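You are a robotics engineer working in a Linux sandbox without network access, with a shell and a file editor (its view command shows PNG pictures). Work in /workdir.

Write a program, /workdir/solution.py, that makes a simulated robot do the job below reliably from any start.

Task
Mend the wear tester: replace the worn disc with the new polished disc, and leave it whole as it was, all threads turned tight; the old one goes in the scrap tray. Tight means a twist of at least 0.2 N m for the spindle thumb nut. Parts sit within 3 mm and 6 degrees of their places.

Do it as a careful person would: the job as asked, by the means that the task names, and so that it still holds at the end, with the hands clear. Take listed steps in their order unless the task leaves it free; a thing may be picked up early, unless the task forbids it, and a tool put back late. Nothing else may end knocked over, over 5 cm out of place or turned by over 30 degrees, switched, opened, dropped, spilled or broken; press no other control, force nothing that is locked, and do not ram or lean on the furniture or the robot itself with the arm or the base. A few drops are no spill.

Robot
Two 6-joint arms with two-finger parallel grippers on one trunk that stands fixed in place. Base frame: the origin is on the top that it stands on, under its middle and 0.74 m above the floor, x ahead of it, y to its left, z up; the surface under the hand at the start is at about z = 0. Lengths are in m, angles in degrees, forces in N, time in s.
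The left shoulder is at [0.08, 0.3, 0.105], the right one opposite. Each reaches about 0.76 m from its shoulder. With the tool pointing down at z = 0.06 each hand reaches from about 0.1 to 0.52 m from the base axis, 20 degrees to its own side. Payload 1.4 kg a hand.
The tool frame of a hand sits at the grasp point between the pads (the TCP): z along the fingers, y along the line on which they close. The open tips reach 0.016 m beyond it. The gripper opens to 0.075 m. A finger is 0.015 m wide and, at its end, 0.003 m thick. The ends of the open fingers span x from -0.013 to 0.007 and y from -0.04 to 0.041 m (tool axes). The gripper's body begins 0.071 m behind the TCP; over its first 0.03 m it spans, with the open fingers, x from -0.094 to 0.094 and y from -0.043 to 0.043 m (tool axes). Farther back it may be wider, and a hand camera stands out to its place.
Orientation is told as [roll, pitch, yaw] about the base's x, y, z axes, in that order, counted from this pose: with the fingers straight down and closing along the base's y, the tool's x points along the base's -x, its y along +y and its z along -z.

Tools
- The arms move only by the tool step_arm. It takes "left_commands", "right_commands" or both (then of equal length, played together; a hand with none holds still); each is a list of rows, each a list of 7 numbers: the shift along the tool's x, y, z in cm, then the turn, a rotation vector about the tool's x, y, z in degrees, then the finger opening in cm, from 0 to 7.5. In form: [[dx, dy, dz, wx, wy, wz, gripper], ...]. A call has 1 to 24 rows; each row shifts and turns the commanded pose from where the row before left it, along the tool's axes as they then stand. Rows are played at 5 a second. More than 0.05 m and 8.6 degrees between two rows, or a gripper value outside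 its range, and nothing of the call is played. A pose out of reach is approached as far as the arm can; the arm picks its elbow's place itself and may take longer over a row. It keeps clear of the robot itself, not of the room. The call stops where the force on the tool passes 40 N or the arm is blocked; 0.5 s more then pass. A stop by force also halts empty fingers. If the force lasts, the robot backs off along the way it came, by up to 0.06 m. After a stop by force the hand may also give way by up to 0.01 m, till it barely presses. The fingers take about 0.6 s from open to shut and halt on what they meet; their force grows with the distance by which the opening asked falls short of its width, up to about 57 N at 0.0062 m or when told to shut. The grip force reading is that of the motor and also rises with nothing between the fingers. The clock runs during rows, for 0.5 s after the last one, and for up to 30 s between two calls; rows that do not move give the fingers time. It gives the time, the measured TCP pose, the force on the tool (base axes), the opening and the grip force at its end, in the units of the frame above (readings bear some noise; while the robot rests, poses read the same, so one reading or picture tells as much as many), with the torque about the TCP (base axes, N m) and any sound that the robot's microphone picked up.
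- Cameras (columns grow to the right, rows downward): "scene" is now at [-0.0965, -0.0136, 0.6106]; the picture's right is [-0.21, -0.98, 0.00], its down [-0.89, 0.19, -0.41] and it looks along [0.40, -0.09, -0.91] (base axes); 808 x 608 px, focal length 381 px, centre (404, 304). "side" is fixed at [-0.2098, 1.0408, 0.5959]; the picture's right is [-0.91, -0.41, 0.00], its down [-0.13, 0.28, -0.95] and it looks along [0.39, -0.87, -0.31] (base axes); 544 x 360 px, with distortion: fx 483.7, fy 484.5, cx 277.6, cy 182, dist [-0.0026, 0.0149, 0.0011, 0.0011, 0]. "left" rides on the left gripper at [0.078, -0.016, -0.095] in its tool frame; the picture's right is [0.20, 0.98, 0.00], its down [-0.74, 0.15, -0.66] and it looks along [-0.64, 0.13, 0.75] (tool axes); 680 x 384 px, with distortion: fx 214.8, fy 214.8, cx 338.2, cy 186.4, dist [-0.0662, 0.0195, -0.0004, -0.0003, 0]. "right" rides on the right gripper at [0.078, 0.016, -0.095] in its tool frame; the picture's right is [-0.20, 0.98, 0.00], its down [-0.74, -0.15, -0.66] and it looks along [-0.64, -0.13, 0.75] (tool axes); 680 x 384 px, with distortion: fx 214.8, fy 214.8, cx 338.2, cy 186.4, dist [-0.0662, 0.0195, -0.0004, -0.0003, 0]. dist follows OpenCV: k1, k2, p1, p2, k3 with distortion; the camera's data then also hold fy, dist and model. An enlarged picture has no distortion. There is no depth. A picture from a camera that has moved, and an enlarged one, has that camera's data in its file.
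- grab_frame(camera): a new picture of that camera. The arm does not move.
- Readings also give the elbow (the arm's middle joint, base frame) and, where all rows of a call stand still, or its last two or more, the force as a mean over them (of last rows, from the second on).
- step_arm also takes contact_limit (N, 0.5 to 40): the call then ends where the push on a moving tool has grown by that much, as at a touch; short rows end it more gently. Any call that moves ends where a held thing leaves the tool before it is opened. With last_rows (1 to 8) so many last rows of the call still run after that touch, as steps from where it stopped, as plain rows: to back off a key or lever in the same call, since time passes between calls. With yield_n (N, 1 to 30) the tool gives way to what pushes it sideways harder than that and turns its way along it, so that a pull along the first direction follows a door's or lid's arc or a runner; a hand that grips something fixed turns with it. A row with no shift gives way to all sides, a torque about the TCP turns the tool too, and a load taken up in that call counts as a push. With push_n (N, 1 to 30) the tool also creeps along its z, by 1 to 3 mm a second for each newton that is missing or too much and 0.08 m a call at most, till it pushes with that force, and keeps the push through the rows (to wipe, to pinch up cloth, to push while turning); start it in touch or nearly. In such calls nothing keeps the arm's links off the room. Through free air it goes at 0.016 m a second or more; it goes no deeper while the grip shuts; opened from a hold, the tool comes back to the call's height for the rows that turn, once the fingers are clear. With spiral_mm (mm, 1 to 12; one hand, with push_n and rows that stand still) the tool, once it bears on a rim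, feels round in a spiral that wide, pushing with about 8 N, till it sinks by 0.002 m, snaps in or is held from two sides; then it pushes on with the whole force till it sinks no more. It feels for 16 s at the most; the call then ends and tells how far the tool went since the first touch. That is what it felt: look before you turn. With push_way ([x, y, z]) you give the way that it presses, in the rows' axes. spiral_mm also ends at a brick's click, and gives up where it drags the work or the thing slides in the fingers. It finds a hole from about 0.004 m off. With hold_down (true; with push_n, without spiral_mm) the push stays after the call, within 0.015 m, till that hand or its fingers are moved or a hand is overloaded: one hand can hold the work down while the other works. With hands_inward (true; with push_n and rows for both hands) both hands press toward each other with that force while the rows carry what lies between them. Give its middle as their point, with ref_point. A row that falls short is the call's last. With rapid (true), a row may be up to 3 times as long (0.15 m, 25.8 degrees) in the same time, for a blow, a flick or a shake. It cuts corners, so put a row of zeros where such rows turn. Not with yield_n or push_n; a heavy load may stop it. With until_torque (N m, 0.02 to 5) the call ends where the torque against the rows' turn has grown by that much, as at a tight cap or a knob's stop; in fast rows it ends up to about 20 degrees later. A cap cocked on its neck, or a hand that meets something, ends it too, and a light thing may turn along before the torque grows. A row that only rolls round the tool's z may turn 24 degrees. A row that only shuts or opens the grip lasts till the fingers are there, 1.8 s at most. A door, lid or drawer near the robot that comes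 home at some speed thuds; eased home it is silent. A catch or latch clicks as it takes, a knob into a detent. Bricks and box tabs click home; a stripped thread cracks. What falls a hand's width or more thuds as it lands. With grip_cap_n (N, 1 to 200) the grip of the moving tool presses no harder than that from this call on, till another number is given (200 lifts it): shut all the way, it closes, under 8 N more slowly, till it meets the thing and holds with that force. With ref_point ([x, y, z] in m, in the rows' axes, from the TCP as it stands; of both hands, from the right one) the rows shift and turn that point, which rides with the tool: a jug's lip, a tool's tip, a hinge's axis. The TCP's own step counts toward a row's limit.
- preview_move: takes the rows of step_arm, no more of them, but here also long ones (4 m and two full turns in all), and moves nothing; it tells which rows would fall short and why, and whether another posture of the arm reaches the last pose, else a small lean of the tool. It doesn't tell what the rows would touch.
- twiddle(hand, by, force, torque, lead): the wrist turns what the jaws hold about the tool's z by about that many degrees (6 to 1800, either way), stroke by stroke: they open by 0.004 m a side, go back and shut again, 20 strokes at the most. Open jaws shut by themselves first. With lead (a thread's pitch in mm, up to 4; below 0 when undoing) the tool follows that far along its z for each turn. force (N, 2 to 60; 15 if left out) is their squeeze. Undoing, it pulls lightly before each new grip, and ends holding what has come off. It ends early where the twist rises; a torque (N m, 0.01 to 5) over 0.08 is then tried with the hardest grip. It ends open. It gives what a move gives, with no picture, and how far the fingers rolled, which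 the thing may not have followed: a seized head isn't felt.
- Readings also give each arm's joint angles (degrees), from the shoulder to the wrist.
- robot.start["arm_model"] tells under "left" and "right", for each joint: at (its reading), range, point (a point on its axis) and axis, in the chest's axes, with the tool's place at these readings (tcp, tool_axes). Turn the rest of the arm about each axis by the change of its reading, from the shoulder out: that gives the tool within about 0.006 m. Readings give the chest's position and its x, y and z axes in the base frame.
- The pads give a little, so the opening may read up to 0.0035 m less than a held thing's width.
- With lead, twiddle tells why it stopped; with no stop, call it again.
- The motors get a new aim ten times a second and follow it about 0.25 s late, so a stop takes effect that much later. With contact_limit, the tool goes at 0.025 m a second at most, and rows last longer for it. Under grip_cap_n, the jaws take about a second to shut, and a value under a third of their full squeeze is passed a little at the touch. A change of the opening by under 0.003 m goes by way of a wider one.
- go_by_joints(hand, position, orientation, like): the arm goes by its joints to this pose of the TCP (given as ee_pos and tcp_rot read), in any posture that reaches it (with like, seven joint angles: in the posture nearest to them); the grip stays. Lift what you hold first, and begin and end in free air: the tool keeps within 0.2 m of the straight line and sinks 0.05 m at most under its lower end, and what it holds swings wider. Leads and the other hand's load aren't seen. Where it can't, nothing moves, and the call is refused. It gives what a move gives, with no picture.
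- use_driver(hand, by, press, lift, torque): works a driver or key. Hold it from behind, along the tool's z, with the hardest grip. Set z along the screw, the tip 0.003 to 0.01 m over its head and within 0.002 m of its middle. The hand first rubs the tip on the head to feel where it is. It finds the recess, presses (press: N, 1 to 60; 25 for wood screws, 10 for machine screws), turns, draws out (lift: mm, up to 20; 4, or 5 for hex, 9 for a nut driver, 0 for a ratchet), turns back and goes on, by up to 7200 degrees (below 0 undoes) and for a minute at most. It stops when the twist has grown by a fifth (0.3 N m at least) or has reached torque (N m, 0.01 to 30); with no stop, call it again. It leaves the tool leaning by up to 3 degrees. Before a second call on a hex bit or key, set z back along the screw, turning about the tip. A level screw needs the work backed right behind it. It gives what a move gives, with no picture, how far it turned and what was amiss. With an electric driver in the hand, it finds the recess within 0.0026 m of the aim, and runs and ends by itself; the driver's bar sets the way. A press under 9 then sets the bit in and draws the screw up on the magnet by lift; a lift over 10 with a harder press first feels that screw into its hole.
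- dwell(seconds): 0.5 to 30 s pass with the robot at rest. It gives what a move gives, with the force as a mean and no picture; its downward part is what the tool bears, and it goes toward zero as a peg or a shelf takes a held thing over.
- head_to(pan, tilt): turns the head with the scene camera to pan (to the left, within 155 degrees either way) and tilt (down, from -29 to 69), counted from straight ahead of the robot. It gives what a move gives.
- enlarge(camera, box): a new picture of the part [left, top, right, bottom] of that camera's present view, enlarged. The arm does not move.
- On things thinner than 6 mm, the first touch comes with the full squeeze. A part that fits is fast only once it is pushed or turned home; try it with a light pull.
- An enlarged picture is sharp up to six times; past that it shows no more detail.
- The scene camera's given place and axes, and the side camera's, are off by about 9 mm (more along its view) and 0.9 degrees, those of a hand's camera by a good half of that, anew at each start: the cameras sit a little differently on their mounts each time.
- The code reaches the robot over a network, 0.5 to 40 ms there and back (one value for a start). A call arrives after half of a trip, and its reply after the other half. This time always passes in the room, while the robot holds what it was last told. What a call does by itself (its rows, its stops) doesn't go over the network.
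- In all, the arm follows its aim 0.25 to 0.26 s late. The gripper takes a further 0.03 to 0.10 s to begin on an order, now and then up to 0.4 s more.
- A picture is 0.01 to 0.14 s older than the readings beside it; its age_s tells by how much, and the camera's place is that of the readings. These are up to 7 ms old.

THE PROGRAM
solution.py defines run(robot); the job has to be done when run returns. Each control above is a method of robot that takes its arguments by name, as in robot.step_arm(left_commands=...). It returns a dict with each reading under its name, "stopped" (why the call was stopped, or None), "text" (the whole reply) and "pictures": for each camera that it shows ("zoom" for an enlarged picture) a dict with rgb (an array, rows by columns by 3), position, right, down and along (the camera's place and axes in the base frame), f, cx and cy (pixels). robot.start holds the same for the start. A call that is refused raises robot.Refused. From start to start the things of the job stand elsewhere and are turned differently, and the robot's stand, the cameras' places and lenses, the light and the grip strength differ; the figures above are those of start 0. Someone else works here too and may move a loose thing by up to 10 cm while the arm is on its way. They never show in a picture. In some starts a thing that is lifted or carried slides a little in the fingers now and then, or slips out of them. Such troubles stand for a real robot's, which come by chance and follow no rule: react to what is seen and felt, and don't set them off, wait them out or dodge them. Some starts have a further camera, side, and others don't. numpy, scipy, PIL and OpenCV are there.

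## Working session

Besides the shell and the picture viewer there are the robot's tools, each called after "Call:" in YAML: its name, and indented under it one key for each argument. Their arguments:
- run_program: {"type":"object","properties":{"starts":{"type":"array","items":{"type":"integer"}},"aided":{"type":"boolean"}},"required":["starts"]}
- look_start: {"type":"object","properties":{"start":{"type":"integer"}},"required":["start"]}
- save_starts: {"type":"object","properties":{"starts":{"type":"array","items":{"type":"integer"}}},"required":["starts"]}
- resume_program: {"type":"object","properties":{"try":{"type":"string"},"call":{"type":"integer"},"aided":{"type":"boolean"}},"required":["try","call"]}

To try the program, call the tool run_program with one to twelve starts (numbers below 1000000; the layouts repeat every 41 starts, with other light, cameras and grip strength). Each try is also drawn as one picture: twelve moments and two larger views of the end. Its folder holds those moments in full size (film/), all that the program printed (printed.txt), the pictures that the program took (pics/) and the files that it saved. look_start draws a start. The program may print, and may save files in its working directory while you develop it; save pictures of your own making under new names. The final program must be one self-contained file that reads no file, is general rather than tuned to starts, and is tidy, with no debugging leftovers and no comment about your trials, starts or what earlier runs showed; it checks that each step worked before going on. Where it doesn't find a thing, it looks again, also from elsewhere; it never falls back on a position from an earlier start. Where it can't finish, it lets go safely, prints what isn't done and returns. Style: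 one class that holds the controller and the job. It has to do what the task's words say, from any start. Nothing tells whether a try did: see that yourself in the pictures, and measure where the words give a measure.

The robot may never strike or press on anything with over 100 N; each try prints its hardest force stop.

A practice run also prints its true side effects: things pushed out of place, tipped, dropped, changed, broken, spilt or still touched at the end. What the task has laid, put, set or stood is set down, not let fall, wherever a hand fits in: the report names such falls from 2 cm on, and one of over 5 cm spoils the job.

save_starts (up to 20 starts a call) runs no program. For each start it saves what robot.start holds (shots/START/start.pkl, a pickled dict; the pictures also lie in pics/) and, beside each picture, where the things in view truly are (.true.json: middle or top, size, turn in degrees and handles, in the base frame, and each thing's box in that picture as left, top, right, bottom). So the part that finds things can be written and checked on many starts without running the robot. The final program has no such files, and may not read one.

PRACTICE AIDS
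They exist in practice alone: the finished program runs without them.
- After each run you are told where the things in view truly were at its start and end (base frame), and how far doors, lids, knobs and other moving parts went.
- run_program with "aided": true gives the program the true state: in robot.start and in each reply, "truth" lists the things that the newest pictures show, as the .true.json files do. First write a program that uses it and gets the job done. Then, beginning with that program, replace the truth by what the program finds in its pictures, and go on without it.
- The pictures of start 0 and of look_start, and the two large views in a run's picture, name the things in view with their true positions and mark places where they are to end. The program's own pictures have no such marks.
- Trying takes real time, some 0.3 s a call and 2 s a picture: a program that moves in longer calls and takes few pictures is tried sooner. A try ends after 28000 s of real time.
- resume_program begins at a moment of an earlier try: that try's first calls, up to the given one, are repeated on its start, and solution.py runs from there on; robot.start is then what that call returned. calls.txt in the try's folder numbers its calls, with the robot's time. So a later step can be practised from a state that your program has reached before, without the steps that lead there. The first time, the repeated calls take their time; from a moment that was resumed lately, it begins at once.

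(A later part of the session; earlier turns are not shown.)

```bash
cd /workdir/dev; sed -n 1,480p p7_job.py
```

```text
# ---------------------------------------------------------------- the job

class WearTesterRepair:
    """Strips the tester, swaps its disc and builds it up again.

    Poses are kept in the base frame as the scene camera sees it. Each hand's readings are corrected
    by what its own camera shows. A step that goes wrong raises RuntimeError and is tried again.
    """

    def __init__(self, robot):
        self.robot = robot
        self.right, self.left = self.hands = [self.make_hand(name) for name in ('right', 'left')]
        self.active = self.right
        self.pin_known, self.tight = False, True
        self.nut_rise, self.misses = 0.0, 0
        self.first_pictures = []
        self.scene_error = np.eye(4)
        self.places = {name: ('lost', np.eye(4)) for name in THINGS}
        self.places.update({name: (support, seat(name, support)) for name, support in AS_FOUND.items()})
        self.table = np.zeros(GRID.shape[:2])
        self.stray = np.ones(GRID.shape[:2])
        self.note(robot.start)
        for hand in self.hands:
            hand.aim = hand.read
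            hand.home = hand.read

    def make_hand(self, name):
        start = self.robot.start
        return NS(name=name, arm=arm_geometry(start['arm_model'][name], np.array(start['chest position'])),
                  lens=start['pictures'][name], mount=nominal_mount(name), offset=np.zeros(3), skew=np.eye(4),
                  errors={}, trim=np.zeros(6), opening=WIDE_OPEN, holds=None, width=0.0)

    # ------------------------------------------------------------ readings and moves

    def note(self, reply):
        for hand in self.hands:
            if hand.name + '_ee_pos' in reply:
                hand.read = shift(*reply[hand.name + '_ee_pos'])
                hand.read[:3, :3] = Rotation.from_euler('xyz', reply[hand.name + '_tcp_rot'], degrees=True).as_matrix()
                hand.read = hand.read @ FINGERS_DOWN
                hand.gap = reply[hand.name + '_finger_gap']
                hand.twist = reply[hand.name + '_ft_torque'][2]
        return reply

    def skew_at(self, hand, T):
        plane = turn(z=polar(hand.arm, T)[0])
        return plane @ hand.skew @ inv(plane)

    def pose(self, hand):
        """Where the tool truly is."""
        return at(self.skew_at(hand, hand.read) @ hand.read, hand.read[:3, 3] + hand.offset)

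    def as_read(self, hand, T):
        """What the readings say when the tool truly is at T."""
        T = at(T, T[:3, 3] - hand.offset)
        return at(inv(self.skew_at(hand, T)) @ T, T[:3, 3])

    def learn_pose(self, hand, T):
        """Notes that the tool truly is at T, and remembers the readings' error hereabouts."""
        plane = turn(z=polar(hand.arm, hand.read)[0])
        hand.offset = T[:3, 3] - hand.read[:3, 3]
        hand.skew = at(inv(plane) @ T @ inv(hand.read) @ plane, 0)
        hand.errors = {xy: error for xy, error in hand.errors.items() if np.linalg.norm(T[:2, 3] - xy) > 0.08}
        hand.errors[tuple(T[:2, 3])] = hand.offset, hand.skew

    def expect_error(self, hand, T):
        """Takes on the readings' error that was seen nearest to T."""
        if hand.errors:
            hand.offset, hand.skew = hand.errors[min(hand.errors, key=lambda xy: np.linalg.norm(T[:2, 3] - xy))]

    def play(self, hand, rows, **options):
        """Plays rows; after a stop the robot's aim is where the tool stands."""
        self.active = hand
        for first in range(0, len(rows), 24):
            reply = self.note(self.robot.step_arm(**{hand.name + '_commands': rows[first:first + 24]}, **options))
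            if reply['stopped'] or any('out of reach' in key for key in reply):
                hand.aim, hand.trim = hand.read, np.zeros(6)
                return False
        return True

    def follow(self, hand, aims, pace=8 * MM, rest=1, **options):
        """Takes the robot's aim through these poses by at most pace a row; tells whether it got to the end."""
        rows, swing = [], min(pace * 6, (20 if options.get('rapid') else 8) * DEG)
        opening = 0.0 if hand.holds else hand.opening * 100
        for aim in aims:
            d = difference(aim, hand.aim)
            count = int(max(np.linalg.norm(d[:3]) / pace, np.linalg.norm(d[3:]) / swing)) + 1
            poses = [blend(hand.aim, aim, k / count) for k in range(count + 1)]
            for A, B in zip(poses, poses[1:]):
                step = inv(A) @ B
                rows.append([*step[:3, 3] * 100, *rotvec(step) / DEG, opening])
            hand.aim = aim
        rows += [[0] * 6 + [opening]] * rest
        ended = self.play(hand, [[float(v) for v in row] for row in rows], **options)
        self.check_hold(hand)
        return ended

    def drive(self, hand, goals, pace=8 * MM, rest=1, **options):
        """Like follow, but for true poses of the tool."""
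        return self.follow(hand, [nudged(self.as_read(hand, goal), hand.trim) for goal in goals], pace, rest, **options)

    def move(self, hand, goals, pace=8 * MM, **options):
        if not self.drive(hand, goals, pace, **options):
            raise RuntimeError(f'the {hand.name} arm was stopped on its way')

    def descend(self, hand, goal, tolerance=1 * MM, tries=3, height_counts=True):
        """Comes down on the goal and takes up the joints' lag, at the last with a hop."""
        lags = []
        for attempt in range(tries):
            lags.append(np.clip(difference(hand.aim, hand.read), -MOST_LAG, MOST_LAG))
            hand.trim = lags[-1] if attempt < 2 else np.r_[(lags[1] + lags[-1])[:2] / 2, lags[1][2:]]
            self.move(hand, [raised(goal, 10 * MM)] * (attempt > 1) + [goal], 6 * MM)
            miss = difference(goal, self.pose(hand))
            if np.linalg.norm(miss * (1, 1, 0.7 if height_counts else 0.2, 0.05, 0.05, 0.05)) < tolerance:
                break
            if np.linalg.norm(miss[3:]) < 0.6 * DEG:
                goal = at(self.pose(hand), goal[:3, 3])
        return miss

    def set_fingers(self, hand, opening):
        hand.opening = min(opening, WIDE_OPEN)
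        self.follow(hand, [], rest=3)

    def grip(self, hand, name, width):
        self.set_fingers(hand, 0.0)
        hand.width = width
        if abs(hand.gap - width + 0.5 * MM) > 4 * MM:
            self.lose(name)

    def check_hold(self, hand):
        if hand.holds and hand.gap < hand.width / 2:
            name, hand.holds = hand.holds, None
            self.lose(name, 'slipped out of the fingers')

    # ------------------------------------------------------------ what is where

    def root(self, name):
        """The thing that stands on the table and bears this one (or a hand, or 'lost')."""
        support = self.places[name][0]
        return name if support == 'table' else self.root(support) if support in THINGS else support

    def where(self, name):
        support, local = self.places[name]
        if support in THINGS:
            return self.where(support) @ local
        holder = [hand for hand in self.hands if hand.name == support]
        return self.pose(holder[0]) @ local if holder else local

    def lose(self, name, how='is not where it was'):
        self.places[name] = ('lost', self.where(name))
        raise RuntimeError(f'the {name} {how}')

    def astray(self, name):
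        """Whether a thing lies about otherwise than upright on the table."""
        support, T = self.places[name]
        return support == 'table' and (tilt_of(T) > 1 or T[2, 3] > 10 * MM)

    def bodies(self, root):
        return [(THINGS[name].solids, self.where(name)) for name in self.places if self.root(name) == root]

    def standing(self, but=None):
        """All bodies on the table, but those of one root."""
        return [body for name, (support, _) in self.places.items() if support == 'table' and name != but
                for body in self.bodies(name)]

    def ground(self, name):
        """All that a loose thing can lie on."""
        return self.standing(name) + [TABLE]

    def assign(self, name, support, local):
        self.places[name] = (support, local)
        if name == 'bridge' and self.places['pin'][0] == 'bridge':
            drop = PIN_DROP.get(support, PIN_DROP['hand'])
            self.places['pin'] = ('bridge', shift(BUSH, 0, -drop) @ turn(z=yaw_of(self.places['pin'][1])))

    @contextmanager
    def supposing(self, name, support, local):
        """For the time being, takes a part to be there."""
        last = self.places[name]
        self.assign(name, support, local)
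        try:
            yield
        finally:
            self.assign(name, *last)

    def extent(self, name):
        """How far a part, with what it bears and what goes through it, reaches below and above its foot."""
        bodies = [(THINGS[name].solids, np.eye(4))]
        bodies += [(THINGS[other].solids, local) for other, (support, local) in self.places.items() if support == name]
        heights = corners_of(bodies)[:, 2]
        return max(-heights.min(), 0.0), max(heights.max(), engagement(name, self.places[name][0]))

    def gripper(self, hand):
        return finger_solids(hand.gap) + GRIPPER_BODY, self.pose(hand)

    def links(self, hand, read):
        """The arm as segments with their radii."""
        joints = [hand.arm.base, *posture(hand.arm, read).joints]
        return list(zip(joints, joints[1:], (0.05, 0.055, 0.05, 0.045)))

    # ------------------------------------------------------------ looking

    def picture(self, camera, box=None):
        if box is None:
            return self.robot.grab_frame(camera=camera)['pictures'][camera]
        return self.robot.enlarge(camera=camera, box=box)['pictures']['zoom']

    def scene_view(self, box=None):
        view = make_view(self.picture('scene', box))
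        view.pose = self.scene_error @ view.pose
        return view

    def hand_view(self, hand, points=None):
        """A picture by the hand's camera, enlarged on these points."""
        lens = make_view(hand.lens, self.pose(hand) @ hand.mount)
        return make_view(self.picture(hand.name, None if points is None else zoom_box(lens, points)), lens.pose)

    def fit(self, view, bodies, others, pivot, sigma, search, spacing):
        return fit_shapes(view, bodies, others, pivot, np.array(sigma), search, spacing)

    def calibrate(self, hand):
        """Finds how the camera sits on the hand from the outline of the open fingers."""
        fingers = self.gripper(hand)
        outline = np.vstack([line for solid in fingers[0] for line in solid.lines])
        view = self.hand_view(hand, padded(carry(fingers[1], outline), 8 * MM))
        found = self.fit(view, [(fingers[0] + BACKDROP, fingers[1])], [], fingers[1], [0.004] * 3 + [0.006] * 3,
                         0.012, 1.5 * MM)
        if found.share > 0.6:
            hand.mount = inv(fingers[1]) @ inv(found.motion) @ fingers[1] @ hand.mount

    def introduce(self, hand):
        """Before a hand's first work: ties its readings to the scene by a look at the tester from afar."""
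        if not hand.errors:
            self.set_fingers(hand, WIDE_OPEN)
            self.calibrate(hand)
            self.look_out(hand, polar(hand.arm, self.where('tester'))[0])
            if not any(self.look_at(hand, 'tester', search) for search in (0.03, 0.06, 0.1)):
                self.lose('tester')

    def hidden(self, view, bodies, margin=12 * MM):
        """Pixels of a view that the robot or these bodies cover."""
        clouds = [padded(carry(T, solid.corners), margin) for solids, T in bodies for solid in solids]
        clouds += [padded(np.array([POLE[0], 0.3 * UP]), 1.2 * POLE[2])]
        for hand in self.hands:
            solids, T = self.gripper(hand)
            clouds += [padded(carry(T, solid.corners), 5 * MM) for solid in solids]
            if np.linalg.norm(view.pose[:3, 3] - T[:3, 3]) > 0.15:
                clouds += [padded(np.array([a, b]), 1.2 * radius) for a, b, radius in self.links(hand, hand.read)]
                clouds += [corners_of([(CAMERA_BODY, T)] + self.bodies(hand.name))]
        return outline_mask(view, clouds)

    def survey(self):
        """Notes where the table is bare and where things other than the job's stand; gives the picture."""
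        view = self.scene_view()
        colours, seen = top_view(view, self.hidden(view, self.standing()), 0.0)
        bare = cv2.medianBlur(likeness(colours, GREEN).astype(np.float32), 3) > 0.3
        self.table[seen] = np.where(bare, 1, -1)[seen]
        self.map_strays()
        self.overview = NS(**{**vars(view), 'rgb': None})
        return view.rgb

    def map_strays(self):
        stray = cv2.morphologyEx((self.table < 0).astype(np.uint8), cv2.MORPH_OPEN, np.ones((5, 5))) > 0
        self.stray = (distance_transform_edt(~stray) - distance_transform_edt(stray)) * CELL

    def enter(self, name, T):
        """Notes a thing that was found; the table that it hides no longer counts as taken by a stray."""
        self.assign(name, 'table', T)
        covered = outline_mask(self.overview, [padded(corners_of(self.bodies(name)), 12 * MM)])
        self.table[(sample(covered, project(self.overview, GRID)) > 0) & (self.table < 0)] = 0
        self.map_strays()

    def view_by(self, hand, points=None):
        """A picture by a hand's camera, or the scene's if there is no hand, enlarged on these points."""
        if hand:
            return self.hand_view(hand, points)
        return self.scene_view(None if points is None else zoom_box(self.overview, points))

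    def spot(self, name, hand=None):
        """Looks for a thing that stands upright anywhere on the table."""
        wide, others = self.view_by(hand), self.obstacles(None)
        hidden = self.hidden(wide, self.standing())
        with self.supposing(name, 'table', np.eye(4)):
            shape = self.bodies(name)

        def fit_at(view, T, sigma, search):
            bodies = [(solids, T @ local) for solids, local in shape]
            found = self.fit(view, bodies + [TABLE], others, T, sigma, search, 2.5 * MM)
            return found, found.motion @ T

        guesses = [fit_at(wide, T, [0.02, 0.02, 0.008, 0.01, 0.01, 0.12], 0.02)
                   for T in likely_places(wide, hidden, THINGS[name], 4)]
        guesses = [(found.merit, T) for found, T in guesses if abs(found.d[2]) < 0.035]
        if not guesses:
            return False
        T = max(guesses, key=lambda guess: guess[0])[1]
        view = self.view_by(hand, padded(carry(T, corners_of(shape)), 0.025))
        found, T = fit_at(view, T, [0.01] * 3 + [0.02, 0.02, 0.05], 0.01)
        if found.share < 0.55 or found.count < 25:
            return False
        if name == 'tester' and not hand and not self.right.errors:
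            self.scene_error = upright(T, 0) @ inv(T) @ self.scene_error
        else:
            T = at(T, back_project(view, project(view, T[:3, 3]), 0.0)[0])
        self.enter(name, upright(T, 0))
        return True

    def identify(self, name, view, guesses, sigma, search, pivot=None, least=0.45):
        """A part's pose by the best fit from these guesses that finds the least share of its edges, or None.
        A part is rather taken to rest on a face."""
        part, others, best = THINGS[name], self.obstacles(None, name) + [TABLE], (0.0, None)
        for T in guesses:
            slack = 3 if pivot is None and (part is BRIDGE or nearest_rest(part, T) is None) else 1
            found = self.fit(view, [(part.solids, T)], others, shift(*middle(part, T)) if pivot is None else pivot,
                             np.multiply(sigma, (1, 1, 1, slack, slack, 1)), search, part.spacing)
            T = found.motion @ T
            if found.share > least and found.count > 20:
                match = colour_match(view, (part.solids, T), others)
                score = found.evidence * (0.2 + match) * (0.8 if nearest_rest(part, T) is None else 1.0)
                if score > best[0] and (name != 'pin' or pivot is not None or match > 0.3):
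                    best = score, T
        return best[1]

    def may_lie_at(self, T):
        """Whether a place is within reach and not within a large stray, which may bear pictures of the parts."""
        near = np.linalg.norm(GRID[..., :2] - T[:2, 3], axis=-1) < 0.05
        reach = min(np.linalg.norm(T[:3, 3] - hand.arm.base) for hand in self.hands)
        return reach < 0.6 and self.stray[near].min(initial=0) > -0.05

    def search(self, name, hand=None):
        """Looks for a part that may lie anyhow and anywhere, and makes sure of it from close by."""
        part, wide, last, ground = THINGS[name], self.view_by(hand), self.places[name], self.ground(name)
        alike = ['tray'] if part is BRIDGE else THINGS if hand and name.endswith('disc') else AS_FOUND
        hidden = self.hidden(wide, [(THINGS[other].solids, self.where(other)) for other in alike
                                    if self.root(other) in THINGS], 2 * MM)
        sigma = [0.008, 0.008, 0.015 if part is BRIDGE else 0.002, 0.05, 0.05, 0.25]
        candidates = (list(bridge_poses(wide, pixel, hidden, ground) if part is BRIDGE
                           else round_poses(wide, pixel, part, ground))
                      for pixel in sightings(wide, [] if hand else self.first_pictures, hidden, part, last[1][:3, 3]))
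        for guesses in islice((guesses for guesses in candidates if guesses and self.may_lie_at(guesses[0])), 4):
            view = self.view_by(hand, padded(corners_of([(part.solids, T) for T in guesses]), 0.025))
            T = self.identify(name, view, guesses, sigma, 0.014, least=0.5 if name == 'pin' else 0.6)
            if T is not None:
                with self.supposing(name, 'table', settled(part, T, ground)):
                    T = self.examine(name)
                if T is not None:
                    self.enter(name, T)
                    return True
                if hand:
                    break
        return False

    def look_over(self, name):
        """Brings the camera of a hand close over a part, where little hides it; gives that hand."""
        part, T = THINGS[name], self.where(name)
        right, left = (np.linalg.norm(T[:3, 3] - hand.arm.base) for hand in self.hands)
        hand = self.right if right < max(left, 0.5) else self.left
        self.make_way(hand)
        hand.opening = WIDE_OPEN
        bearing, radius, height = polar(hand.arm, shift(*middle(part, T)))[:3] + (0, 0, 0.05 * (part is BRIDGE))
        points, cloud, posts = carry(T, surface_points(part.solids, 8 * MM)), self.cloud(hand), []
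        for roll, rise in product((0, -50, 50, -100, 100), (0.07, 0.09, 0.11, 0.14, 0.18)):
            post = self.reachable(hand, from_polar(hand.arm, [bearing, max(radius, 0.17), height + rise, 0, 0, roll]))
            known, stray, ease = self.clearance(hand, post, cloud, self.obstacles(hand))
            seen = np.mean(cast(self.obstacles(hand, name), (post @ hand.mount)[:3, 3], points)[0] > 1)
            merit = 5 * seen - rise / 0.05 - abs(roll) / 100 + min(known, 0.02) / 0.002 + min(stray, 0.01) / 0.02
            posts.append((merit + ease - 30 * (self.room(hand, post) < 3), post))
        self.hover(hand, max(posts, key=lambda post: post[0])[1])
        return hand

    def examine(self, name):
        """Takes a close look at a loose part; gives the pose in which it lies, or None if it isn't there."""
        part, hand = THINGS[name], self.look_over(name)
        self.look_beside(hand, name, 0.028)
        T = self.where(name)
        frame = at(T if part is BRIDGE else np.eye(4), middle(part, T))
        guesses = [T] + [frame @ way for way in lies(part)]
        view = self.hand_view(hand, padded(corners_of([(part.solids, T) for T in guesses]), 0.02))
        seen = self.identify(name, view, guesses, [0.01, 0.01, 0.015 if part is BRIDGE else 0.004, 0.05, 0.05, 0.25],
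                             0.022)
        if seen is None:
            return None
        T = settled(part, seen, self.ground(name))
        self.learn_pose(hand, raised(self.pose(hand), (middle(part, T) - middle(part, seen))[2]))
        return T

    def spot_on_seat(self, name):
        """Looks by a hand's camera whether a lost part sits on one of its seats, or is perched above it."""
        for support in (support for part, support in SEATS if part == name and self.root(support) in THINGS):
            home, free = seat(name, support), engagement(name, support)
            with self.supposing(name, support, raised(home, free * (name != 'pin'))):
                hand = self.look_over(name)
            if not self.look_at(hand, support, 0.028):
                continue
            rises = np.arange(-8 * MM, free, 2 * MM) if name == 'pin' else [self.nut_rise * (name == 'nut'), free]
            if self.sits(hand, name, support, [raised(home, rise) for rise in rises]):
                return True
        return False

    def find(self, name):
        """Looks for a thing; where it doesn't show, with the arms elsewhere and by the right hand's camera."""
        if name in AS_FOUND:
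            self.free_hands()
            if self.spot_on_seat(name):
                return
        look = self.search if name in AS_FOUND else self.spot
        if look(name):
            return
        if self.right.errors:
            self.make_way(self.right)
        for bearing in (-45, 45, 0, 80):
            self.look_out(self.right, bearing)
            if look(name) or look(name, self.right):
                return
        raise RuntimeError(f'the {name} is nowhere to be seen')

    def look_out(self, hand, bearing):
        self.hover(hand, from_polar(hand.arm, [bearing, 0.2, 0.21, -20, 0, 0]))

    def look_beside(self, hand, name, search):
        """For a part that lies loose on the tester: corrects the hand's pose by the tester."""
        if self.places[name][0] == 'table' and middle(THINGS[name], self.where(name))[2] > 0.035:
            self.look_at(hand, 'tester', search)

    def look_at(self, hand, name, search=0.006):
        """Corrects the hand's pose, and the place of a thing on the table, by the hand's camera.
        The thing may be off by search."""
        self.look_beside(hand, name, search)
        root = self.root(name)
        bodies, T, thing = self.bodies(root), self.where(root), THINGS[root]
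        view = self.hand_view(hand, padded(corners_of(bodies), search + 0.002))
        others = self.standing(root) + [self.gripper(hand)] + self.bodies(hand.name)
        if search < 0.01:
            sigma = [0.003, 0.003, 0.002, 0.012, 0.012, 0.02]
        else:
            sigma = [0.01, 0.01, 0.004, 0.02, 0.02, 0.06] if root in AS_FOUND else [search / 3] * 3 + [0.05] * 3
        if self.astray(root):
            sigma[3:] = 0.05, 0.05, 0.08
        pivot = at(turn(z=yaw_of(T)), middle(thing, T) + thing.height / 2 * UP)
        found = self.fit(view, bodies + [TABLE], others, pivot, sigma, search, thing.spacing)
        if found.share < 0.5 or found.count < 25:
            return False
        seen = found.motion @ T
        if root != 'tester':
            T = settled(thing, seen, self.ground(root)) if self.astray(root) else upright(seen, T[2, 3])
            self.places[root] = ('table', T)
        self.learn_pose(hand, T @ inv(seen) @ self.pose(hand))
        return True

    def sits(self, hand, name, support, seats):
        """Whether the hand's camera sees a part at one of these places on a support; notes at which. Of the pin it
        also notes how it leans in its bush."""
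        part, base, pivot = THINGS[name], self.where(support), None
        guesses = [base @ local for local in seats]
        sigma, search = [0.0007, 0.0007, 0.001, 0.01, 0.01, 0.005], 0.0
        if support == 'tray':
            sigma, search = [0.015, 0.015, 0.002, 0.02, 0.02, 0.01], 0.03
        if name == 'pin':
            sigma, search, pivot = [0.0002, 0.0002, 0.0002, 0.02, 0.02, 0.2], 0.005, base @ shift(BUSH, 0, 12 * MM)
        view = self.hand_view(hand, padded(corners_of([(part.solids, T) for T in guesses]), search + 0.006))
        seen = self.identify(name, view, guesses, sigma, search, pivot)
        if seen is None:
            return False
        seen = inv(base) @ seen
        local = min(seats, key=lambda local: abs(local[2, 3] - seen[2, 3]))
        if search == 0 and (abs(local[2, 3] - seen[2, 3]) > 5 * MM or tilt_of(seen) > 5):
            return False
        self.assign(name, support, seen if name == 'pin' else local)
        self.pin_known = name == 'pin'
        return True

    def check_seat(self, hand, name):
        """Makes sure that a part sits where it was put."""
        support, local = self.places[name]
        if not self.sits(hand, name, support, [local]):
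            self.lose(name)
        if name == 'bridge' and self.places['pin'][0] == 'bridge':
            self.check_seat(hand, 'pin')
```

```bash
cd /workdir/dev; sed -n 480,760p p7_job.py
```

```text
            self.check_seat(hand, 'pin')

    def look_at_load(self, hand):
        """Corrects how the held part sits in the fingers."""
        name = hand.holds
        T = self.where(name)
        bodies = [(THINGS[name].solids, T)]
        others = [body for body in self.bodies(hand.name) if body[0] is not THINGS[name].solids]
        view = self.hand_view(hand, padded(corners_of(bodies), 0.008))
        pivot = self.pose(hand)
        found = self.fit(view, bodies, others + self.standing() + [self.gripper(hand), TABLE], pivot,
                         [0.002, 0.0007, 0.002, 0.01, 0.04, 0.01], 0.005, 1.2 * MM)
        if found.share > 0.45 and found.count > 20:
            self.places[name] = (hand.name, inv(pivot) @ found.motion @ T)

    # ------------------------------------------------------------ planning

    def room(self, hand, T):
        return posture(hand.arm, self.as_read(hand, T)).room

    def reachable(self, hand, T, room=3.5):
        """T, leaning outward and then less to the side, as far as it takes to be within reach."""
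        q = polar(hand.arm, T)
        choices = (from_polar(hand.arm, q - (0, 0, 0, lean, ease * q[4], 0))
                   for ease in (0, 0.3, 0.6, 1) for lean in np.arange(0, 45, 1.5))
        return next((choice for choice in choices if self.room(hand, choice) > room), T)

    def cloud(self, hand):
        """Points all over the hand and its load, in the tool frame."""
        return np.vstack([hand_cloud(round(hand.gap if hand.holds else max(hand.gap, hand.opening), 2))]
                         + [carry(inv(self.pose(hand)) @ T, surface_points(solids, 0.012))
                            for solids, T in self.bodies(hand.name)])

    def clearance(self, hand, T, cloud, bodies):
        """For a cloud on the tool at T: its and the forearm's distance to known things, its distance to strays,
        and its ease, which falls below zero as it nears the arm's own base."""
        points, own = carry(T, cloud), self.links(hand, self.as_read(hand, T))
        other = self.left if hand is self.right else self.right
        forearm = np.linspace(*own[2][:2], 6) + hand.offset
        both = np.vstack([forearm, points])
        distances = [distance_to_segment(both, a, b) - radius - 0.025 for a, b, radius in self.links(other, other.read)]
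        distances += [distance_to_segment(both, *POLE[:2]) - POLE[2], distance_to_bodies(both, bodies), both[:, 2]]
        nearest = np.min(distances, 0)
        inner = min(distance_to_segment(points, a, b).min() - radius for a, b, radius in own[:2] + [hand.arm.foot])
        return (min(nearest[:6].min() - own[2][2], nearest[6:].min()), cell_values(self.stray, points).min(),
                -(min(inner - 0.025, 0) / 0.013) ** 2)

    def obstacles(self, hand, but=None):
        bodies = [(THINGS[name].solids, self.where(name)) for name in self.places
                  if but not in (name, self.places[name][0]) and self.root(name) in THINGS]
        return bodies + [self.gripper(other) for other in self.hands if other is not hand]

    def best_stance(self, hand, name, place, grip, spins, rise):
        """The best of the turns about a part's axis for the tool to work there and rise: (merit, tool pose)."""
        cloud = hand_cloud(min(THINGS[name].width + 2 * FINGER_ROOM, WIDE_OPEN))
        cloud, bodies = cloud[cloud[:, 2] < -12 * MM], self.obstacles(hand, name)
        best = (-np.inf, None)
        for spin in spins:
            T = place @ turn(z=spin) @ grip
            room = min(self.room(hand, T), self.room(hand, raised(T, rise)))
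            merit = 0.3 * min(room, 12) - (polar(hand.arm, T)[5] / 80) ** 2
            if merit + 5 > best[0]:
                known, stray, ease = self.clearance(hand, T, cloud, bodies)
                merit += min(known, 0.02) / 0.005 + min(stray, 0.02) / 0.02 + ease - 20 * (room < 1 or known < 3 * MM)
                best = max(best, (merit, T), key=lambda stance: stance[0])
        return best

    def stance_on(self, hand, name, target, grip):
        return self.best_stance(hand, name, self.where(target) @ seat(name, target), grip,
                                [0] if name == 'bridge' else range(0, 360, 10), engagement(name, target) + 0.008)

    def plan_grasp(self, name, target, hands):
        """The hand, and the tool's pose on a part, that suit both where it stands and where it is to go."""
        part, support, place, plans = THINGS[name], self.places[name][0], self.where(name), []
        tips = part.tips if support in THINGS else max(part.tips, 0.8 * MM)
        for hand, (rank, lean), flip in product(hands, enumerate(part.leans), (0, 180) if part is BRIDGE else (0,)):
            grip = grip_on(part, lean, tips)
            if part is BRIDGE:  # the pin has to rise between the gripper's body and its camera
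                grip = shift(BUSH) @ turn(z=flip) @ shift(0.02 + 0.09 * np.tan(lean * DEG)) @ grip
            merit, T = self.best_stance(hand, name, place, grip, range(0, 360, part.symmetry or 10),
                                        engagement(name, support) + 0.008)
            if target != 'table':
                merit = min(merit, self.stance_on(hand, name, target, grip)[0])
            plans.append(NS(merit=merit - 0.15 * rank + 2 * (hand is hands[0]), hand=hand, grasp=inv(place) @ T,
                            width=part.width, way=place[:3, 2], out=UP))
        return max(plans, key=lambda plan: plan.merit)

    def plan_rescue(self, name):
        """A grasp on a part that lies awkwardly; best one by which it can be stood upright."""
        part, T = THINGS[name], self.where(name)
        own = carry(T, surface_points(part.solids, 8 * MM))
        best = NS(merit=-np.inf)
        for hand, (tool, width) in product(self.hands, grips_around(part, T)):
            way = -tool[:3, 2]
            out = unit(np.maximum(T[:3, 2], (-1, -1, 0))) if self.places[name][0] == 'bridge' else way
            path = [shift(*step) @ tool for step in (0 * way, 0.02 * way, 0.04 * way, 0.06 * way, 0.07 * out)]
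            room = min(self.room(hand, pose) for pose in path)
            if room < 1:
                continue
            down = resting_grip(part, inv(tool) @ T)
            awkward = tilt_of(inv(T) @ tool @ FINGERS_DOWN) / 5 if name == 'pin' else down.rest / 18
            merit = (0.3 * min(room, 10) - 2 * (hand is self.left) - abs(down.tilt - down.rest) / 10 - awkward
                     - (polar(hand.arm, tool)[5] / 100) ** 2 + way[2])
            if merit + 7 < best.merit:
                continue
            bodies, cloud = self.obstacles(hand, name), hand_cloud(min(width + 2 * FINGER_ROOM, WIDE_OPEN))
            known, stray, ease = np.min([self.clearance(hand, raised(pose, 4 * MM), cloud, bodies) for pose in path], 0)
            scrape = min(distance_to_bodies(own + out * back, bodies).min() for back in (0.01, 0.02, 0.04))
            merit += (min(known, 4 * MM) + min(scrape, 0)) / MM - 10 * (known < MM) + min(stray, 0.02) / 0.007 + ease
            if merit > best.merit:
                best = NS(merit=merit, hand=hand, grasp=inv(T) @ tool, width=width, way=way, out=out)
        return best

    def plan(self, name, target):
        """How to take a part for its way to the target or, where that can't be, for setting it down more handily."""
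        if name == 'pin' or (tilt_of(self.where(name)) > 45 if name == 'bridge' else self.astray(name)):
            return self.plan_rescue(name)
        plan = self.plan_grasp(name, target, [self.left, self.right] if target == 'tray' else [self.right])
        if plan.merit < -5 and self.places[name][0] == 'table':
            plan = self.plan_grasp(name, 'table', self.hands) if name == 'bridge' else self.plan_rescue(name)
            plan.merit -= 10
        return plan

    def parking(self, hand, name, down):
        """A tool pose that sets the held part down on bare table, clear of everything and handy for taking it again."""
        part, base, held = THINGS[name], self.right.arm.base, self.places[name]
        under = distance_to_bodies((GRID + 0.003 * UP).reshape(-1, 3), self.standing()).reshape(self.table.shape)
        free = distance_transform_edt((self.table > 0) & (under > 0.005)) * CELL
        grip = turn(z=-yaw_of(down.tool @ FINGERS_DOWN)) @ down.tool
        lying = settled(part, tipped(part, grip @ held[1], down.rest), [TABLE])
        shape = carry(lying, surface_points(part.solids, 0.01))
        usual = hand is self.right and down.tilt == 0 and tilt_of(grip) > 152 and part is not BRIDGE
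        stances = []
        for roll in (0, -30, 30) if usual else range(-150, 181, 30):
            spots = []
            for bearing, radius in product(np.arange(-110, 111, 5), np.arange(0.19, 0.39, 0.015)):
                place = shift(*base) @ turn(z=bearing) @ shift(radius) @ turn(z=roll)
                margin = cell_values(free, carry(place, shape)).min()
                far = np.linalg.norm(place[:2, 3] - self.where('tester')[:2, 3])
                if margin > 0.012 and np.linalg.norm(place[:3, 3] - hand.arm.base) < 0.5:
                    spots.append((min(margin, 0.055) / 0.012 - far / 0.25 - abs(radius - 0.27) / 0.15, place))
            tried = [(merit + self.best_stance(hand, name, raised(place, 5 * MM), grip, [0], 0.03)[0], place)
                     for merit, place in sorted(spots, key=lambda spot: -spot[0])[:40]]
            if tried:
                merit, place = max(tried, key=lambda stance: stance[0])
                if down.rest or part is BRIDGE:
                    with self.supposing(name, 'table', place @ lying):
                        merit += max(self.plan(name, AS_FOUND[name]).merit, -30)
                stances.append((merit, place @ grip))
        if not stances:
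            raise RuntimeError(f'there is no free place for the {name}')
        return max(stances, key=lambda stance: stance[0])[1]

    def travel(self, hand, goal):
        """Goes to a pose in free air by the lowest and shortest way that is clear and within reach."""
        cloud, bodies = self.cloud(hand), self.obstacles(hand)
        start, end = polar(hand.arm, self.pose(hand)), polar(hand.arm, goal)
        top, best = max(start[2], end[2]), (-np.inf, None)
        for inward, lift in product((0.0, 0.05, 0.1, 0.16), (0.0, 0.03, 0.06, 0.1, 0.15, -0.03, -0.06)):
            cost = (abs(lift) + inward) / 0.1
            if -cost < best[0]:
                continue
            corners = np.array([start] * 3 + [end] * 3)
            corners[1:5, 2] = min(top + lift, max(top, 0.25))
            corners[2:4, 1] = np.minimum(corners[2:4, 1], max(start[1] - inward, end[1] - inward, 0.18))
            path = [self.reachable(hand, from_polar(hand.arm, q)) for a, b in zip(corners, corners[1:])
                    for q in np.linspace(a, b, int(np.ceil(np.linalg.norm((b - a) / WAYPOINT))) + 1)[1:]] or [goal]
            gaps = np.array([(*self.clearance(hand, T, cloud, bodies), self.room(hand, T)) for T in path])
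            lack = np.minimum(gaps.min(0) - np.min([gaps[0], gaps[-1], (0.025, 0.015, 0, 3)], 0), 0)
            best = max(best, (np.sum(lack / (2 * MM, 0.015, 1, 0.5)) - cost, path), key=lambda way: way[0])
        hand.trim = hand.trim * 0
        self.move(hand, best[1], 0.03)

    # ------------------------------------------------------------ handling parts

    def hover(self, hand, goal):
        self.expect_error(hand, goal)
        self.travel(hand, self.reachable(hand, goal))

    def hover_over(self, hand, name, goal):
        """Brings the tool to a pose over a thing and makes sure that the thing is there."""
        self.hover(hand, goal)
        if not self.look_at(hand, name, 0.028):
            self.lose(self.root(name))

    def approach(self, name, plan):
        """Brings the open fingers to just short of a part."""
        hand = plan.hand

        def goal(back):
            return shift(*plan.way * back) @ self.where(name) @ plan.grasp

        tips = carry(goal(0), FINGERTIP)
        above = ((corners_of([(THINGS[name].solids, self.where(name))]) - tips) @ plan.way).max()
        top = above + self.extent(name)[1] - THINGS[name].height
        threaded = (name, self.places[name][0]) == ('nut', 'tester')
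        hand.opening = NUT_OPENING if threaded else min(plan.width + 2 * FINGER_ROOM, WIDE_OPEN)
        self.hover_over(hand, name, goal(top + 0.025))
        self.descend(hand, self.reachable(hand, goal(min(above + 0.006, 0.022))), tries=1)

    def pick(self, name, plan):
        hand, support = plan.hand, self.places[name][0]
        threaded = (name, support) == ('nut', 'tester')
        self.approach(name, plan)
        free = not threaded or self.nut_rise >= THREAD
        if free:
            self.look_at(hand, name)
            self.descend(hand, self.where(name) @ plan.grasp, 1.2 * MM)
            self.grip(hand, name, plan.width)
            held = centred(THINGS[name], inv(self.pose(hand)) @ self.where(name), inv(plan.grasp))
        if threaded and not (free and self.comes_up(hand, self.nut_level())):
            self.unscrew(hand, self.where(name) @ plan.grasp)
            held = inv(plan.grasp)
        rise = 0.03 if self.astray(name) else engagement(name, support) + 0.008
        if name == 'bridge' == self.places['pin'][0] and tilt_of(self.where(name)) > 45:
            self.places['pin'], rise = ('lost', self.where('pin')), 0.07  # head down, the pin slides out
        self.assign(name, hand.name, held)
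        hand.holds = name
        clear = shift(*plan.out * rise) @ self.pose(hand)
        self.move(hand, [clear, self.reachable(hand, shift(*plan.out * (0.018 + self.extent(name)[0])) @ clear)], 6 * MM)
        self.look_at_load(hand)

    def touch_down(self, hand, goal):
        """Lowers the load toward the goal until it no longer follows, then eases off; gives its height over the goal."""
        high = self.pose(hand)[2, 3] - goal[2, 3]
        for _ in range(8):
            before, aim = high, max(high - PRESS, min(high, 0) - PRESS / 2)
            self.move(hand, [raised(goal, aim)], 4 * MM)
            high = self.pose(hand)[2, 3] - goal[2, 3]
            if before - high < 2 * MM or (high < 2.5 * MM and high - aim > 5 * MM):
                break
        self.move(hand, [raised(goal, high - 2 * MM)], rest=0)
        return high

    def release(self, hand, name, support, local):
        """Opens the fingers and takes them up past the part; a tool that leans far first draws back."""
        hand.holds = None
        self.assign(name, support, local)
        self.set_fingers(hand, hand.width + 2 * FINGER_ROOM)
        T = self.pose(hand) @ shift(z=-0.025 * (tilt_of(self.pose(hand)) < 144))
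        top = corners_of([(THINGS[name].solids, self.where(name))])[:, 2].max()
        rise = max(top + self.extent(name)[1] - THINGS[name].height + 0.02 - carry(T, FINGERTIP)[2], 0)
        self.move(hand, [self.reachable(hand, raised(T, share * rise)) for share in np.linspace(0, 1, 4)], 0.012)

    def set_down(self, hand):
        name, part = hand.holds, THINGS[hand.holds]
        self.survey()
        down = resting_grip(part, self.places[name][1])
        self.misses = 0
        goal = self.parking(hand, name, down)
        margin = self.extent(name)[0] + (0.04 if down.tilt else 0.012)
        self.hover(hand, raised(goal, margin + 0.028))
        self.descend(hand, self.reachable(hand, raised(goal, margin)), tries=1)
        high = self.touch_down(hand, raised(goal, max(-lowest(finger_solids(hand.gap), goal), 0)))
        if high < 0.02:
            self.learn_pose(hand, raised(self.pose(hand), -high))
        T = tipped(part, self.where(name), down.rest)
        self.release(hand, name, 'table', settled(part, raised(T, -lowest(part.solids, T)), [TABLE]))
        if down.tilt or high > 0.02 or not self.look_at(hand, name, 0.012):
            T = self.examine(name)
            if T is None:
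                self.lose(name)
            self.enter(name, T)

    def let_go(self, hand):
        """Lowers the load onto whatever is under it, and leaves it there."""
        name = hand.holds
        self.touch_down(hand, raised(self.pose(hand), -lowest(THINGS[name].solids, self.where(name))))
        self.release(hand, name, 'table', self.where(name))

    def put_on(self, hand, target):
        name = hand.holds
        depth = engagement(name, target)
        T = self.stance_on(hand, name, target, inv(self.places[name][1]))[1]
        local = inv(self.where(target)) @ T @ self.places[name][1]
        aside = carry(turn(z=137 * self.misses), [1.2 * MM * (self.misses > 1), 0, 0])

        def goal(height=0.0):
            return self.where(target) @ shift(*aside + height * UP) @ local @ inv(self.places[name][1])

        hover = depth + 0.028 + self.extent(name)[0] / 2
```

```bash
cd /workdir/dev; sed -n 760,1010p p7_job.py; cat ed.py lg.sh
```

```text
        hover = depth + 0.028 + self.extent(name)[0] / 2
        if target == 'pin' and not self.pin_known:
            self.hover_over(hand, target, goal(hover) @ shift(-0.025))
            self.check_seat(hand, 'pin')
        self.hover_over(hand, target, goal(hover))
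        self.look_at_load(hand)
        self.descend(hand, self.reachable(hand, goal(depth + 0.012)), tries=1)
        self.misses += 1
        if name == 'nut':
            self.screw(hand, goal(THREAD))
        else:
            self.look_at(hand, target)
            self.descend(hand, goal(depth + 0.003), height_counts=False)
            self.pin_known = False
            if self.touch_down(hand, goal()) > (10 if target == 'tray' else 3) * MM:
                raise RuntimeError(f'the {name} did not go home')
        self.misses = 0
        self.release(hand, name, target, local)
        self.look_at(hand, target)
        self.check_seat(hand, name)

    # ------------------------------------------------------------ the thumb nut

    def rehearse(self, hand, T, way):
        """Rolls the tool from the pose T about the spindle, from end to end of the wrist's range, in the way
        that loosens (1) or tightens (-1). Gives this stroke with the aims that keep the tool on its course."""
        def rolled(spin):
            axis = self.where('tester')
            return self.reachable(hand, axis @ turn(z=spin - polar(hand.arm, T)[5]) @ inv(axis) @ T, 5.5)

        free = [spin for spin in range(-120, 121, 5) if self.room(hand, rolled(spin)) > 5.5]
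        if len(free) < 10:
            raise RuntimeError('the nut is out of reach')
        spins, aims = np.linspace(min(free), max(free), 5)[::way], []
        for spin in spins:
            hand.trim = difference(hand.aim, hand.read)
            self.move(hand, [rolled(0)] * (not aims) + [rolled(spin)], 0.06, rapid=True)
            self.look_at(hand, 'tester')
            aims.append(nudged(hand.aim, difference(rolled(spin), self.pose(hand))))
        return NS(first=rolled(spins[0]), angle=spins[-1] - spins[0], aims=aims)

    def roll(self, hand, aims):
        if not self.follow(hand, aims, 0.06, rapid=True):
            raise RuntimeError(f'the {hand.name} wrist was stopped')

    def roll_back(self, hand, stroke, height):
        """Returns to the stroke's beginning and brings the whole stroke over the spindle at this height."""
        self.roll(hand, stroke.aims[-2::-1])
        if not self.look_at(hand, 'tester'):
            self.lose('tester')
        miss = difference(at(stroke.first, (*stroke.first[:2, 3], height)), self.pose(hand))
        stroke.aims = [nudged(aim, miss) for aim in stroke.aims]
        self.follow(hand, stroke.aims[:1], rest=0)

    def nut_level(self):
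        """The tool's height when it grips the nut."""
        return self.where('nut')[2, 3] + THINGS['nut'].tips + FINGERTIP[2]

    def nut_turned(self, angle):
        self.nut_rise = np.clip(self.nut_rise + PITCH * angle / 360, 0, THREAD)
        self.places['nut'] = ('tester', raised(seat('nut', 'tester'), self.nut_rise))
        self.tight = False

    def take_nut(self, hand, stroke):
        self.set_fingers(hand, NUT_OPENING)
        self.roll_back(hand, stroke, self.nut_level())
        self.grip(hand, 'nut', THINGS['nut'].width)

    def comes_up(self, hand, level):
        """Tries the nut with a light pull; if it comes up from this level, it stays up."""
        aim, before = hand.aim, hand.read[2, 3]
        self.follow(hand, [raised(aim, 13 * MM)], 5 * MM)
        if hand.read[2, 3] - before > 3 * MM:
            self.look_at(hand, 'tester')
            if self.pose(hand)[2, 3] - level > 3 * MM:
                return True
        self.follow(hand, [aim], rest=0)
        return False

    def unscrew(self, hand, T):
        """Turns the nut off, stroke by stroke, and ends holding it."""
        self.set_fingers(hand, NUT_OPENING)
        stroke = self.rehearse(hand, T, 1)
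        for _ in range(int(1.7 * THREAD / PITCH * 360 / stroke.angle)):
            self.take_nut(hand, stroke)
            self.roll(hand, stroke.aims[1:])
            self.nut_turned(stroke.angle)
            if self.nut_rise > THREAD - 2 * PITCH and self.comes_up(hand, self.nut_level()):
                self.nut_rise = THREAD
                return
        raise RuntimeError('the nut does not come off')

    def screw(self, hand, T):
        """Starts the held nut on the thread, which it meets with the tool at T, runs it down and tightens it."""
        stroke = self.rehearse(hand, raised(T, 9 * MM), -1)
        self.roll_back(hand, stroke, stroke.first[2, 3])
        self.descend(hand, raised(stroke.first, -6 * MM))
        self.move(hand, [raised(stroke.first, -18 * MM)], 3 * MM)
        self.follow(hand, [raised(aim, -16 * MM) for aim in stroke.aims[1:]], 0.03)
        stroke.aims = [raised(aim, -10 * MM) for aim in stroke.aims]
        self.follow(hand, stroke.aims[-1:], rest=0)
        if self.comes_up(hand, T[2, 3]):
            raise RuntimeError('the nut did not catch the thread')
        hand.holds = None
        self.nut_turned(stroke.angle)
        self.tighten(hand, stroke)

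    def tighten(self, hand, stroke):
        """Runs the nut down; near its seat in short steps, until the twist is great enough."""
        for _ in range(int(1.7 * THREAD / PITCH * 360 / -stroke.angle)):
            self.take_nut(hand, stroke)
            self.nut_turned(stroke.angle)
            if self.nut_rise > PITCH / 3:
                self.roll(hand, stroke.aims[1:])
                continue
            for A, B in zip(stroke.aims, stroke.aims[1:]):
                for share in (0.25, 0.5, 0.75, 1.0):
                    self.roll(hand, [blend(A, B, share)])
                    if hand.twist > TIGHT:
                        self.nut_rise, self.tight = 0.0, True
                        return
        raise RuntimeError('the nut does not get tight')

    def retighten(self, plan):
        self.approach('nut', plan)
        self.tighten(plan.hand, self.rehearse(plan.hand, self.where('nut') @ plan.grasp, -1))
        self.release(plan.hand, 'nut', 'tester', seat('nut', 'tester'))
        self.look_at(plan.hand, 'tester')
        self.check_seat(plan.hand, 'nut')

    # ------------------------------------------------------------ the whole job

    def is_at(self, name, target):
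        support, local = self.places[name]
        if support != target or target == 'table':
            return support == target and (name == 'pin' or not self.astray(name))
        return self.tight if name == 'nut' else (local - seat(name, target))[2, 3] < 3 * MM

    def transfer(self, name, target):
        """Brings a part from wherever it is now to the target; one that lies awkwardly is first stood on the table."""
        for _ in range(8):
            self.find_lost()
            if self.is_at(name, target):
                return
            if target == 'pin':
                self.transfer('pin', 'bridge')
            if name == 'bridge' == self.places['pin'][0] and 45 < tilt_of(self.where(name)) < 105:
                self.transfer('pin', 'table')
            self.free_hands(name)
            hand = next((hand for hand in self.hands if hand.holds == name), None)
            if hand is None:
                plan = self.plan(name, target)
                if plan.merit < -35:
                    raise RuntimeError(f'the {name} is out of reach')
                hand = plan.hand
                self.make_way(hand)
                if name == 'nut' and self.places[name][0] == target and self.nut_rise < THREAD:
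                    self.retighten(plan)
                    continue
                self.pick(name, plan)
            if target != 'table' and self.can_fit(hand, target):
                self.put_on(hand, target)
            else:
                self.set_down(hand)
        raise RuntimeError(f'the {name} cannot be taken in the right way')

    def free_hands(self, but=None):
        for hand in self.hands:
            if hand.holds not in (None, but):
                self.set_down(hand)

    def can_fit(self, hand, target):
        """Whether the held part sits in the fingers so that it can go on the target."""
        name, held = hand.holds, self.places[hand.holds][1]
        if 180 - tilt_of(held) > {'nut': 6, 'pin': MOST_LEAN + 5}.get(name, TABLE_LEAN):
            return False
        if hand is self.left and target != 'tray':
            return False
        return self.misses % 5 < 4 and self.stance_on(hand, name, target, inv(held))[0] > -5

    def make_way(self, hand):
        """Takes the other arm out of this one's way, and makes this one ready."""
        if hand is self.left and polar(self.right.arm, self.right.read)[0] > -30:
            self.look_out(self.right, -40)
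        if hand is self.right and np.linalg.norm(self.left.read[:3, 3] - self.left.home[:3, 3]) > 0.05:
            self.hover(self.left, self.left.home)
        self.introduce(hand)

    def back_off(self):
        """After a setback: lifts the hand from among the things."""
        hand = self.active
        if not hand.holds:
            self.set_fingers(hand, max(hand.gap + 2 * FINGER_ROOM, NUT_OPENING))
        lifted = [raised(self.pose(hand), rise) for rise in (0.015, 0.03, 0.045)]
        self.drive(hand, [self.reachable(hand, T) for T in lifted if T[2, 3] < 0.22])

    def find_lost(self):
        for name in THINGS:
            if self.places[name][0] == 'lost':
                self.find(name)
                if name == 'bridge' == self.places['pin'][0]:
                    self.places['pin'] = ('lost', self.where('pin'))

    def persist(self, action, *arguments):
        for attempt in range(8):
            try:
                if attempt:
                    self.back_off()
                return action(*arguments)
            except (RuntimeError, self.robot.Refused) as setback:
                print('Setback:', setback)
        raise RuntimeError('too many setbacks')

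    def prepare(self):
        self.first_pictures = [self.survey()]
        self.find_lost()
        self.introduce(self.right)
        self.first_pictures.append(self.survey())

    def withdraw(self):
        """Sets down whatever is held and takes the hands clear."""
        for hand in (hand for hand in self.hands if hand.holds):
            try:
                self.set_down(hand)
            except RuntimeError:
                if hand.holds:
                    self.let_go(hand)
        self.make_way(self.right)
        self.look_out(self.right, -20)

    def run(self, steps=STEPS):
        remaining = list(steps)
        try:
            if not self.first_pictures:
                self.persist(self.prepare)
            while remaining:
                self.persist(self.transfer, *remaining[0])
                remaining.pop(0)
        except RuntimeError:
            print('Not done:', '; '.join(f'{name} to {target}' for name, target in remaining))
        try:
            self.persist(self.withdraw)
        except RuntimeError:
            print('The hands could not be taken clear.')


def run(robot):
    WearTesterRepair(robot).run()
import re
class Ed:
    def __init__(s,f): s.f='/workdir/dev/'+f; s.s=open(s.f).read()
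    def swap(s,name,new):
        a=s.s.index('    def '+name+'('); m=re.search(r'\n    (def |# ----)|\n\ndef ',s.s[a+5:]); b=a+5+m.start()+1
        s.s=s.s[:a]+(new.strip('\n')+'\n\n' if new else '')+s.s[b:]; return s.w()
    def fn(s,name,new):
        a=s.s.index('\ndef '+name+'(')+1; m=re.search(r'\n\n\n',s.s[a:]); b=a+m.start()+3 if m else len(s.s)
        s.s=s.s[:a]+(new.strip('\n')+('\n\n\n' if m else '\n') if new else '')+s.s[b:]; return s.w()
    def rep(s,a,b):
        assert s.s.count(a)==1,(s.s.count(a),a); s.s=s.s.replace(a,b); return s.w()
    def w(s): open(s.f,'w').write(s.s); return s
#!/bin/bash
# lg.sh run [from-regex]
d=/workdir/runs/$1
sed -E "s/STOP stopped in row ([0-9]+) \((right|left) hand\): the force on the tool changed by as much as was asked; the commanded pose now lies on the row's line, as far along as the tool got \{\}/TOUCH row \1/; s/, 'TABLE'//; s/ merit 0\.[0-9]+//; s/step_arm \{'contact_limit'/{lim/" $d/log.txt | awk -v p="${2:-.}" '$0~p{f=1} f' | grep -v '^    \|^  File' | cut -c1-${W:-420}
```

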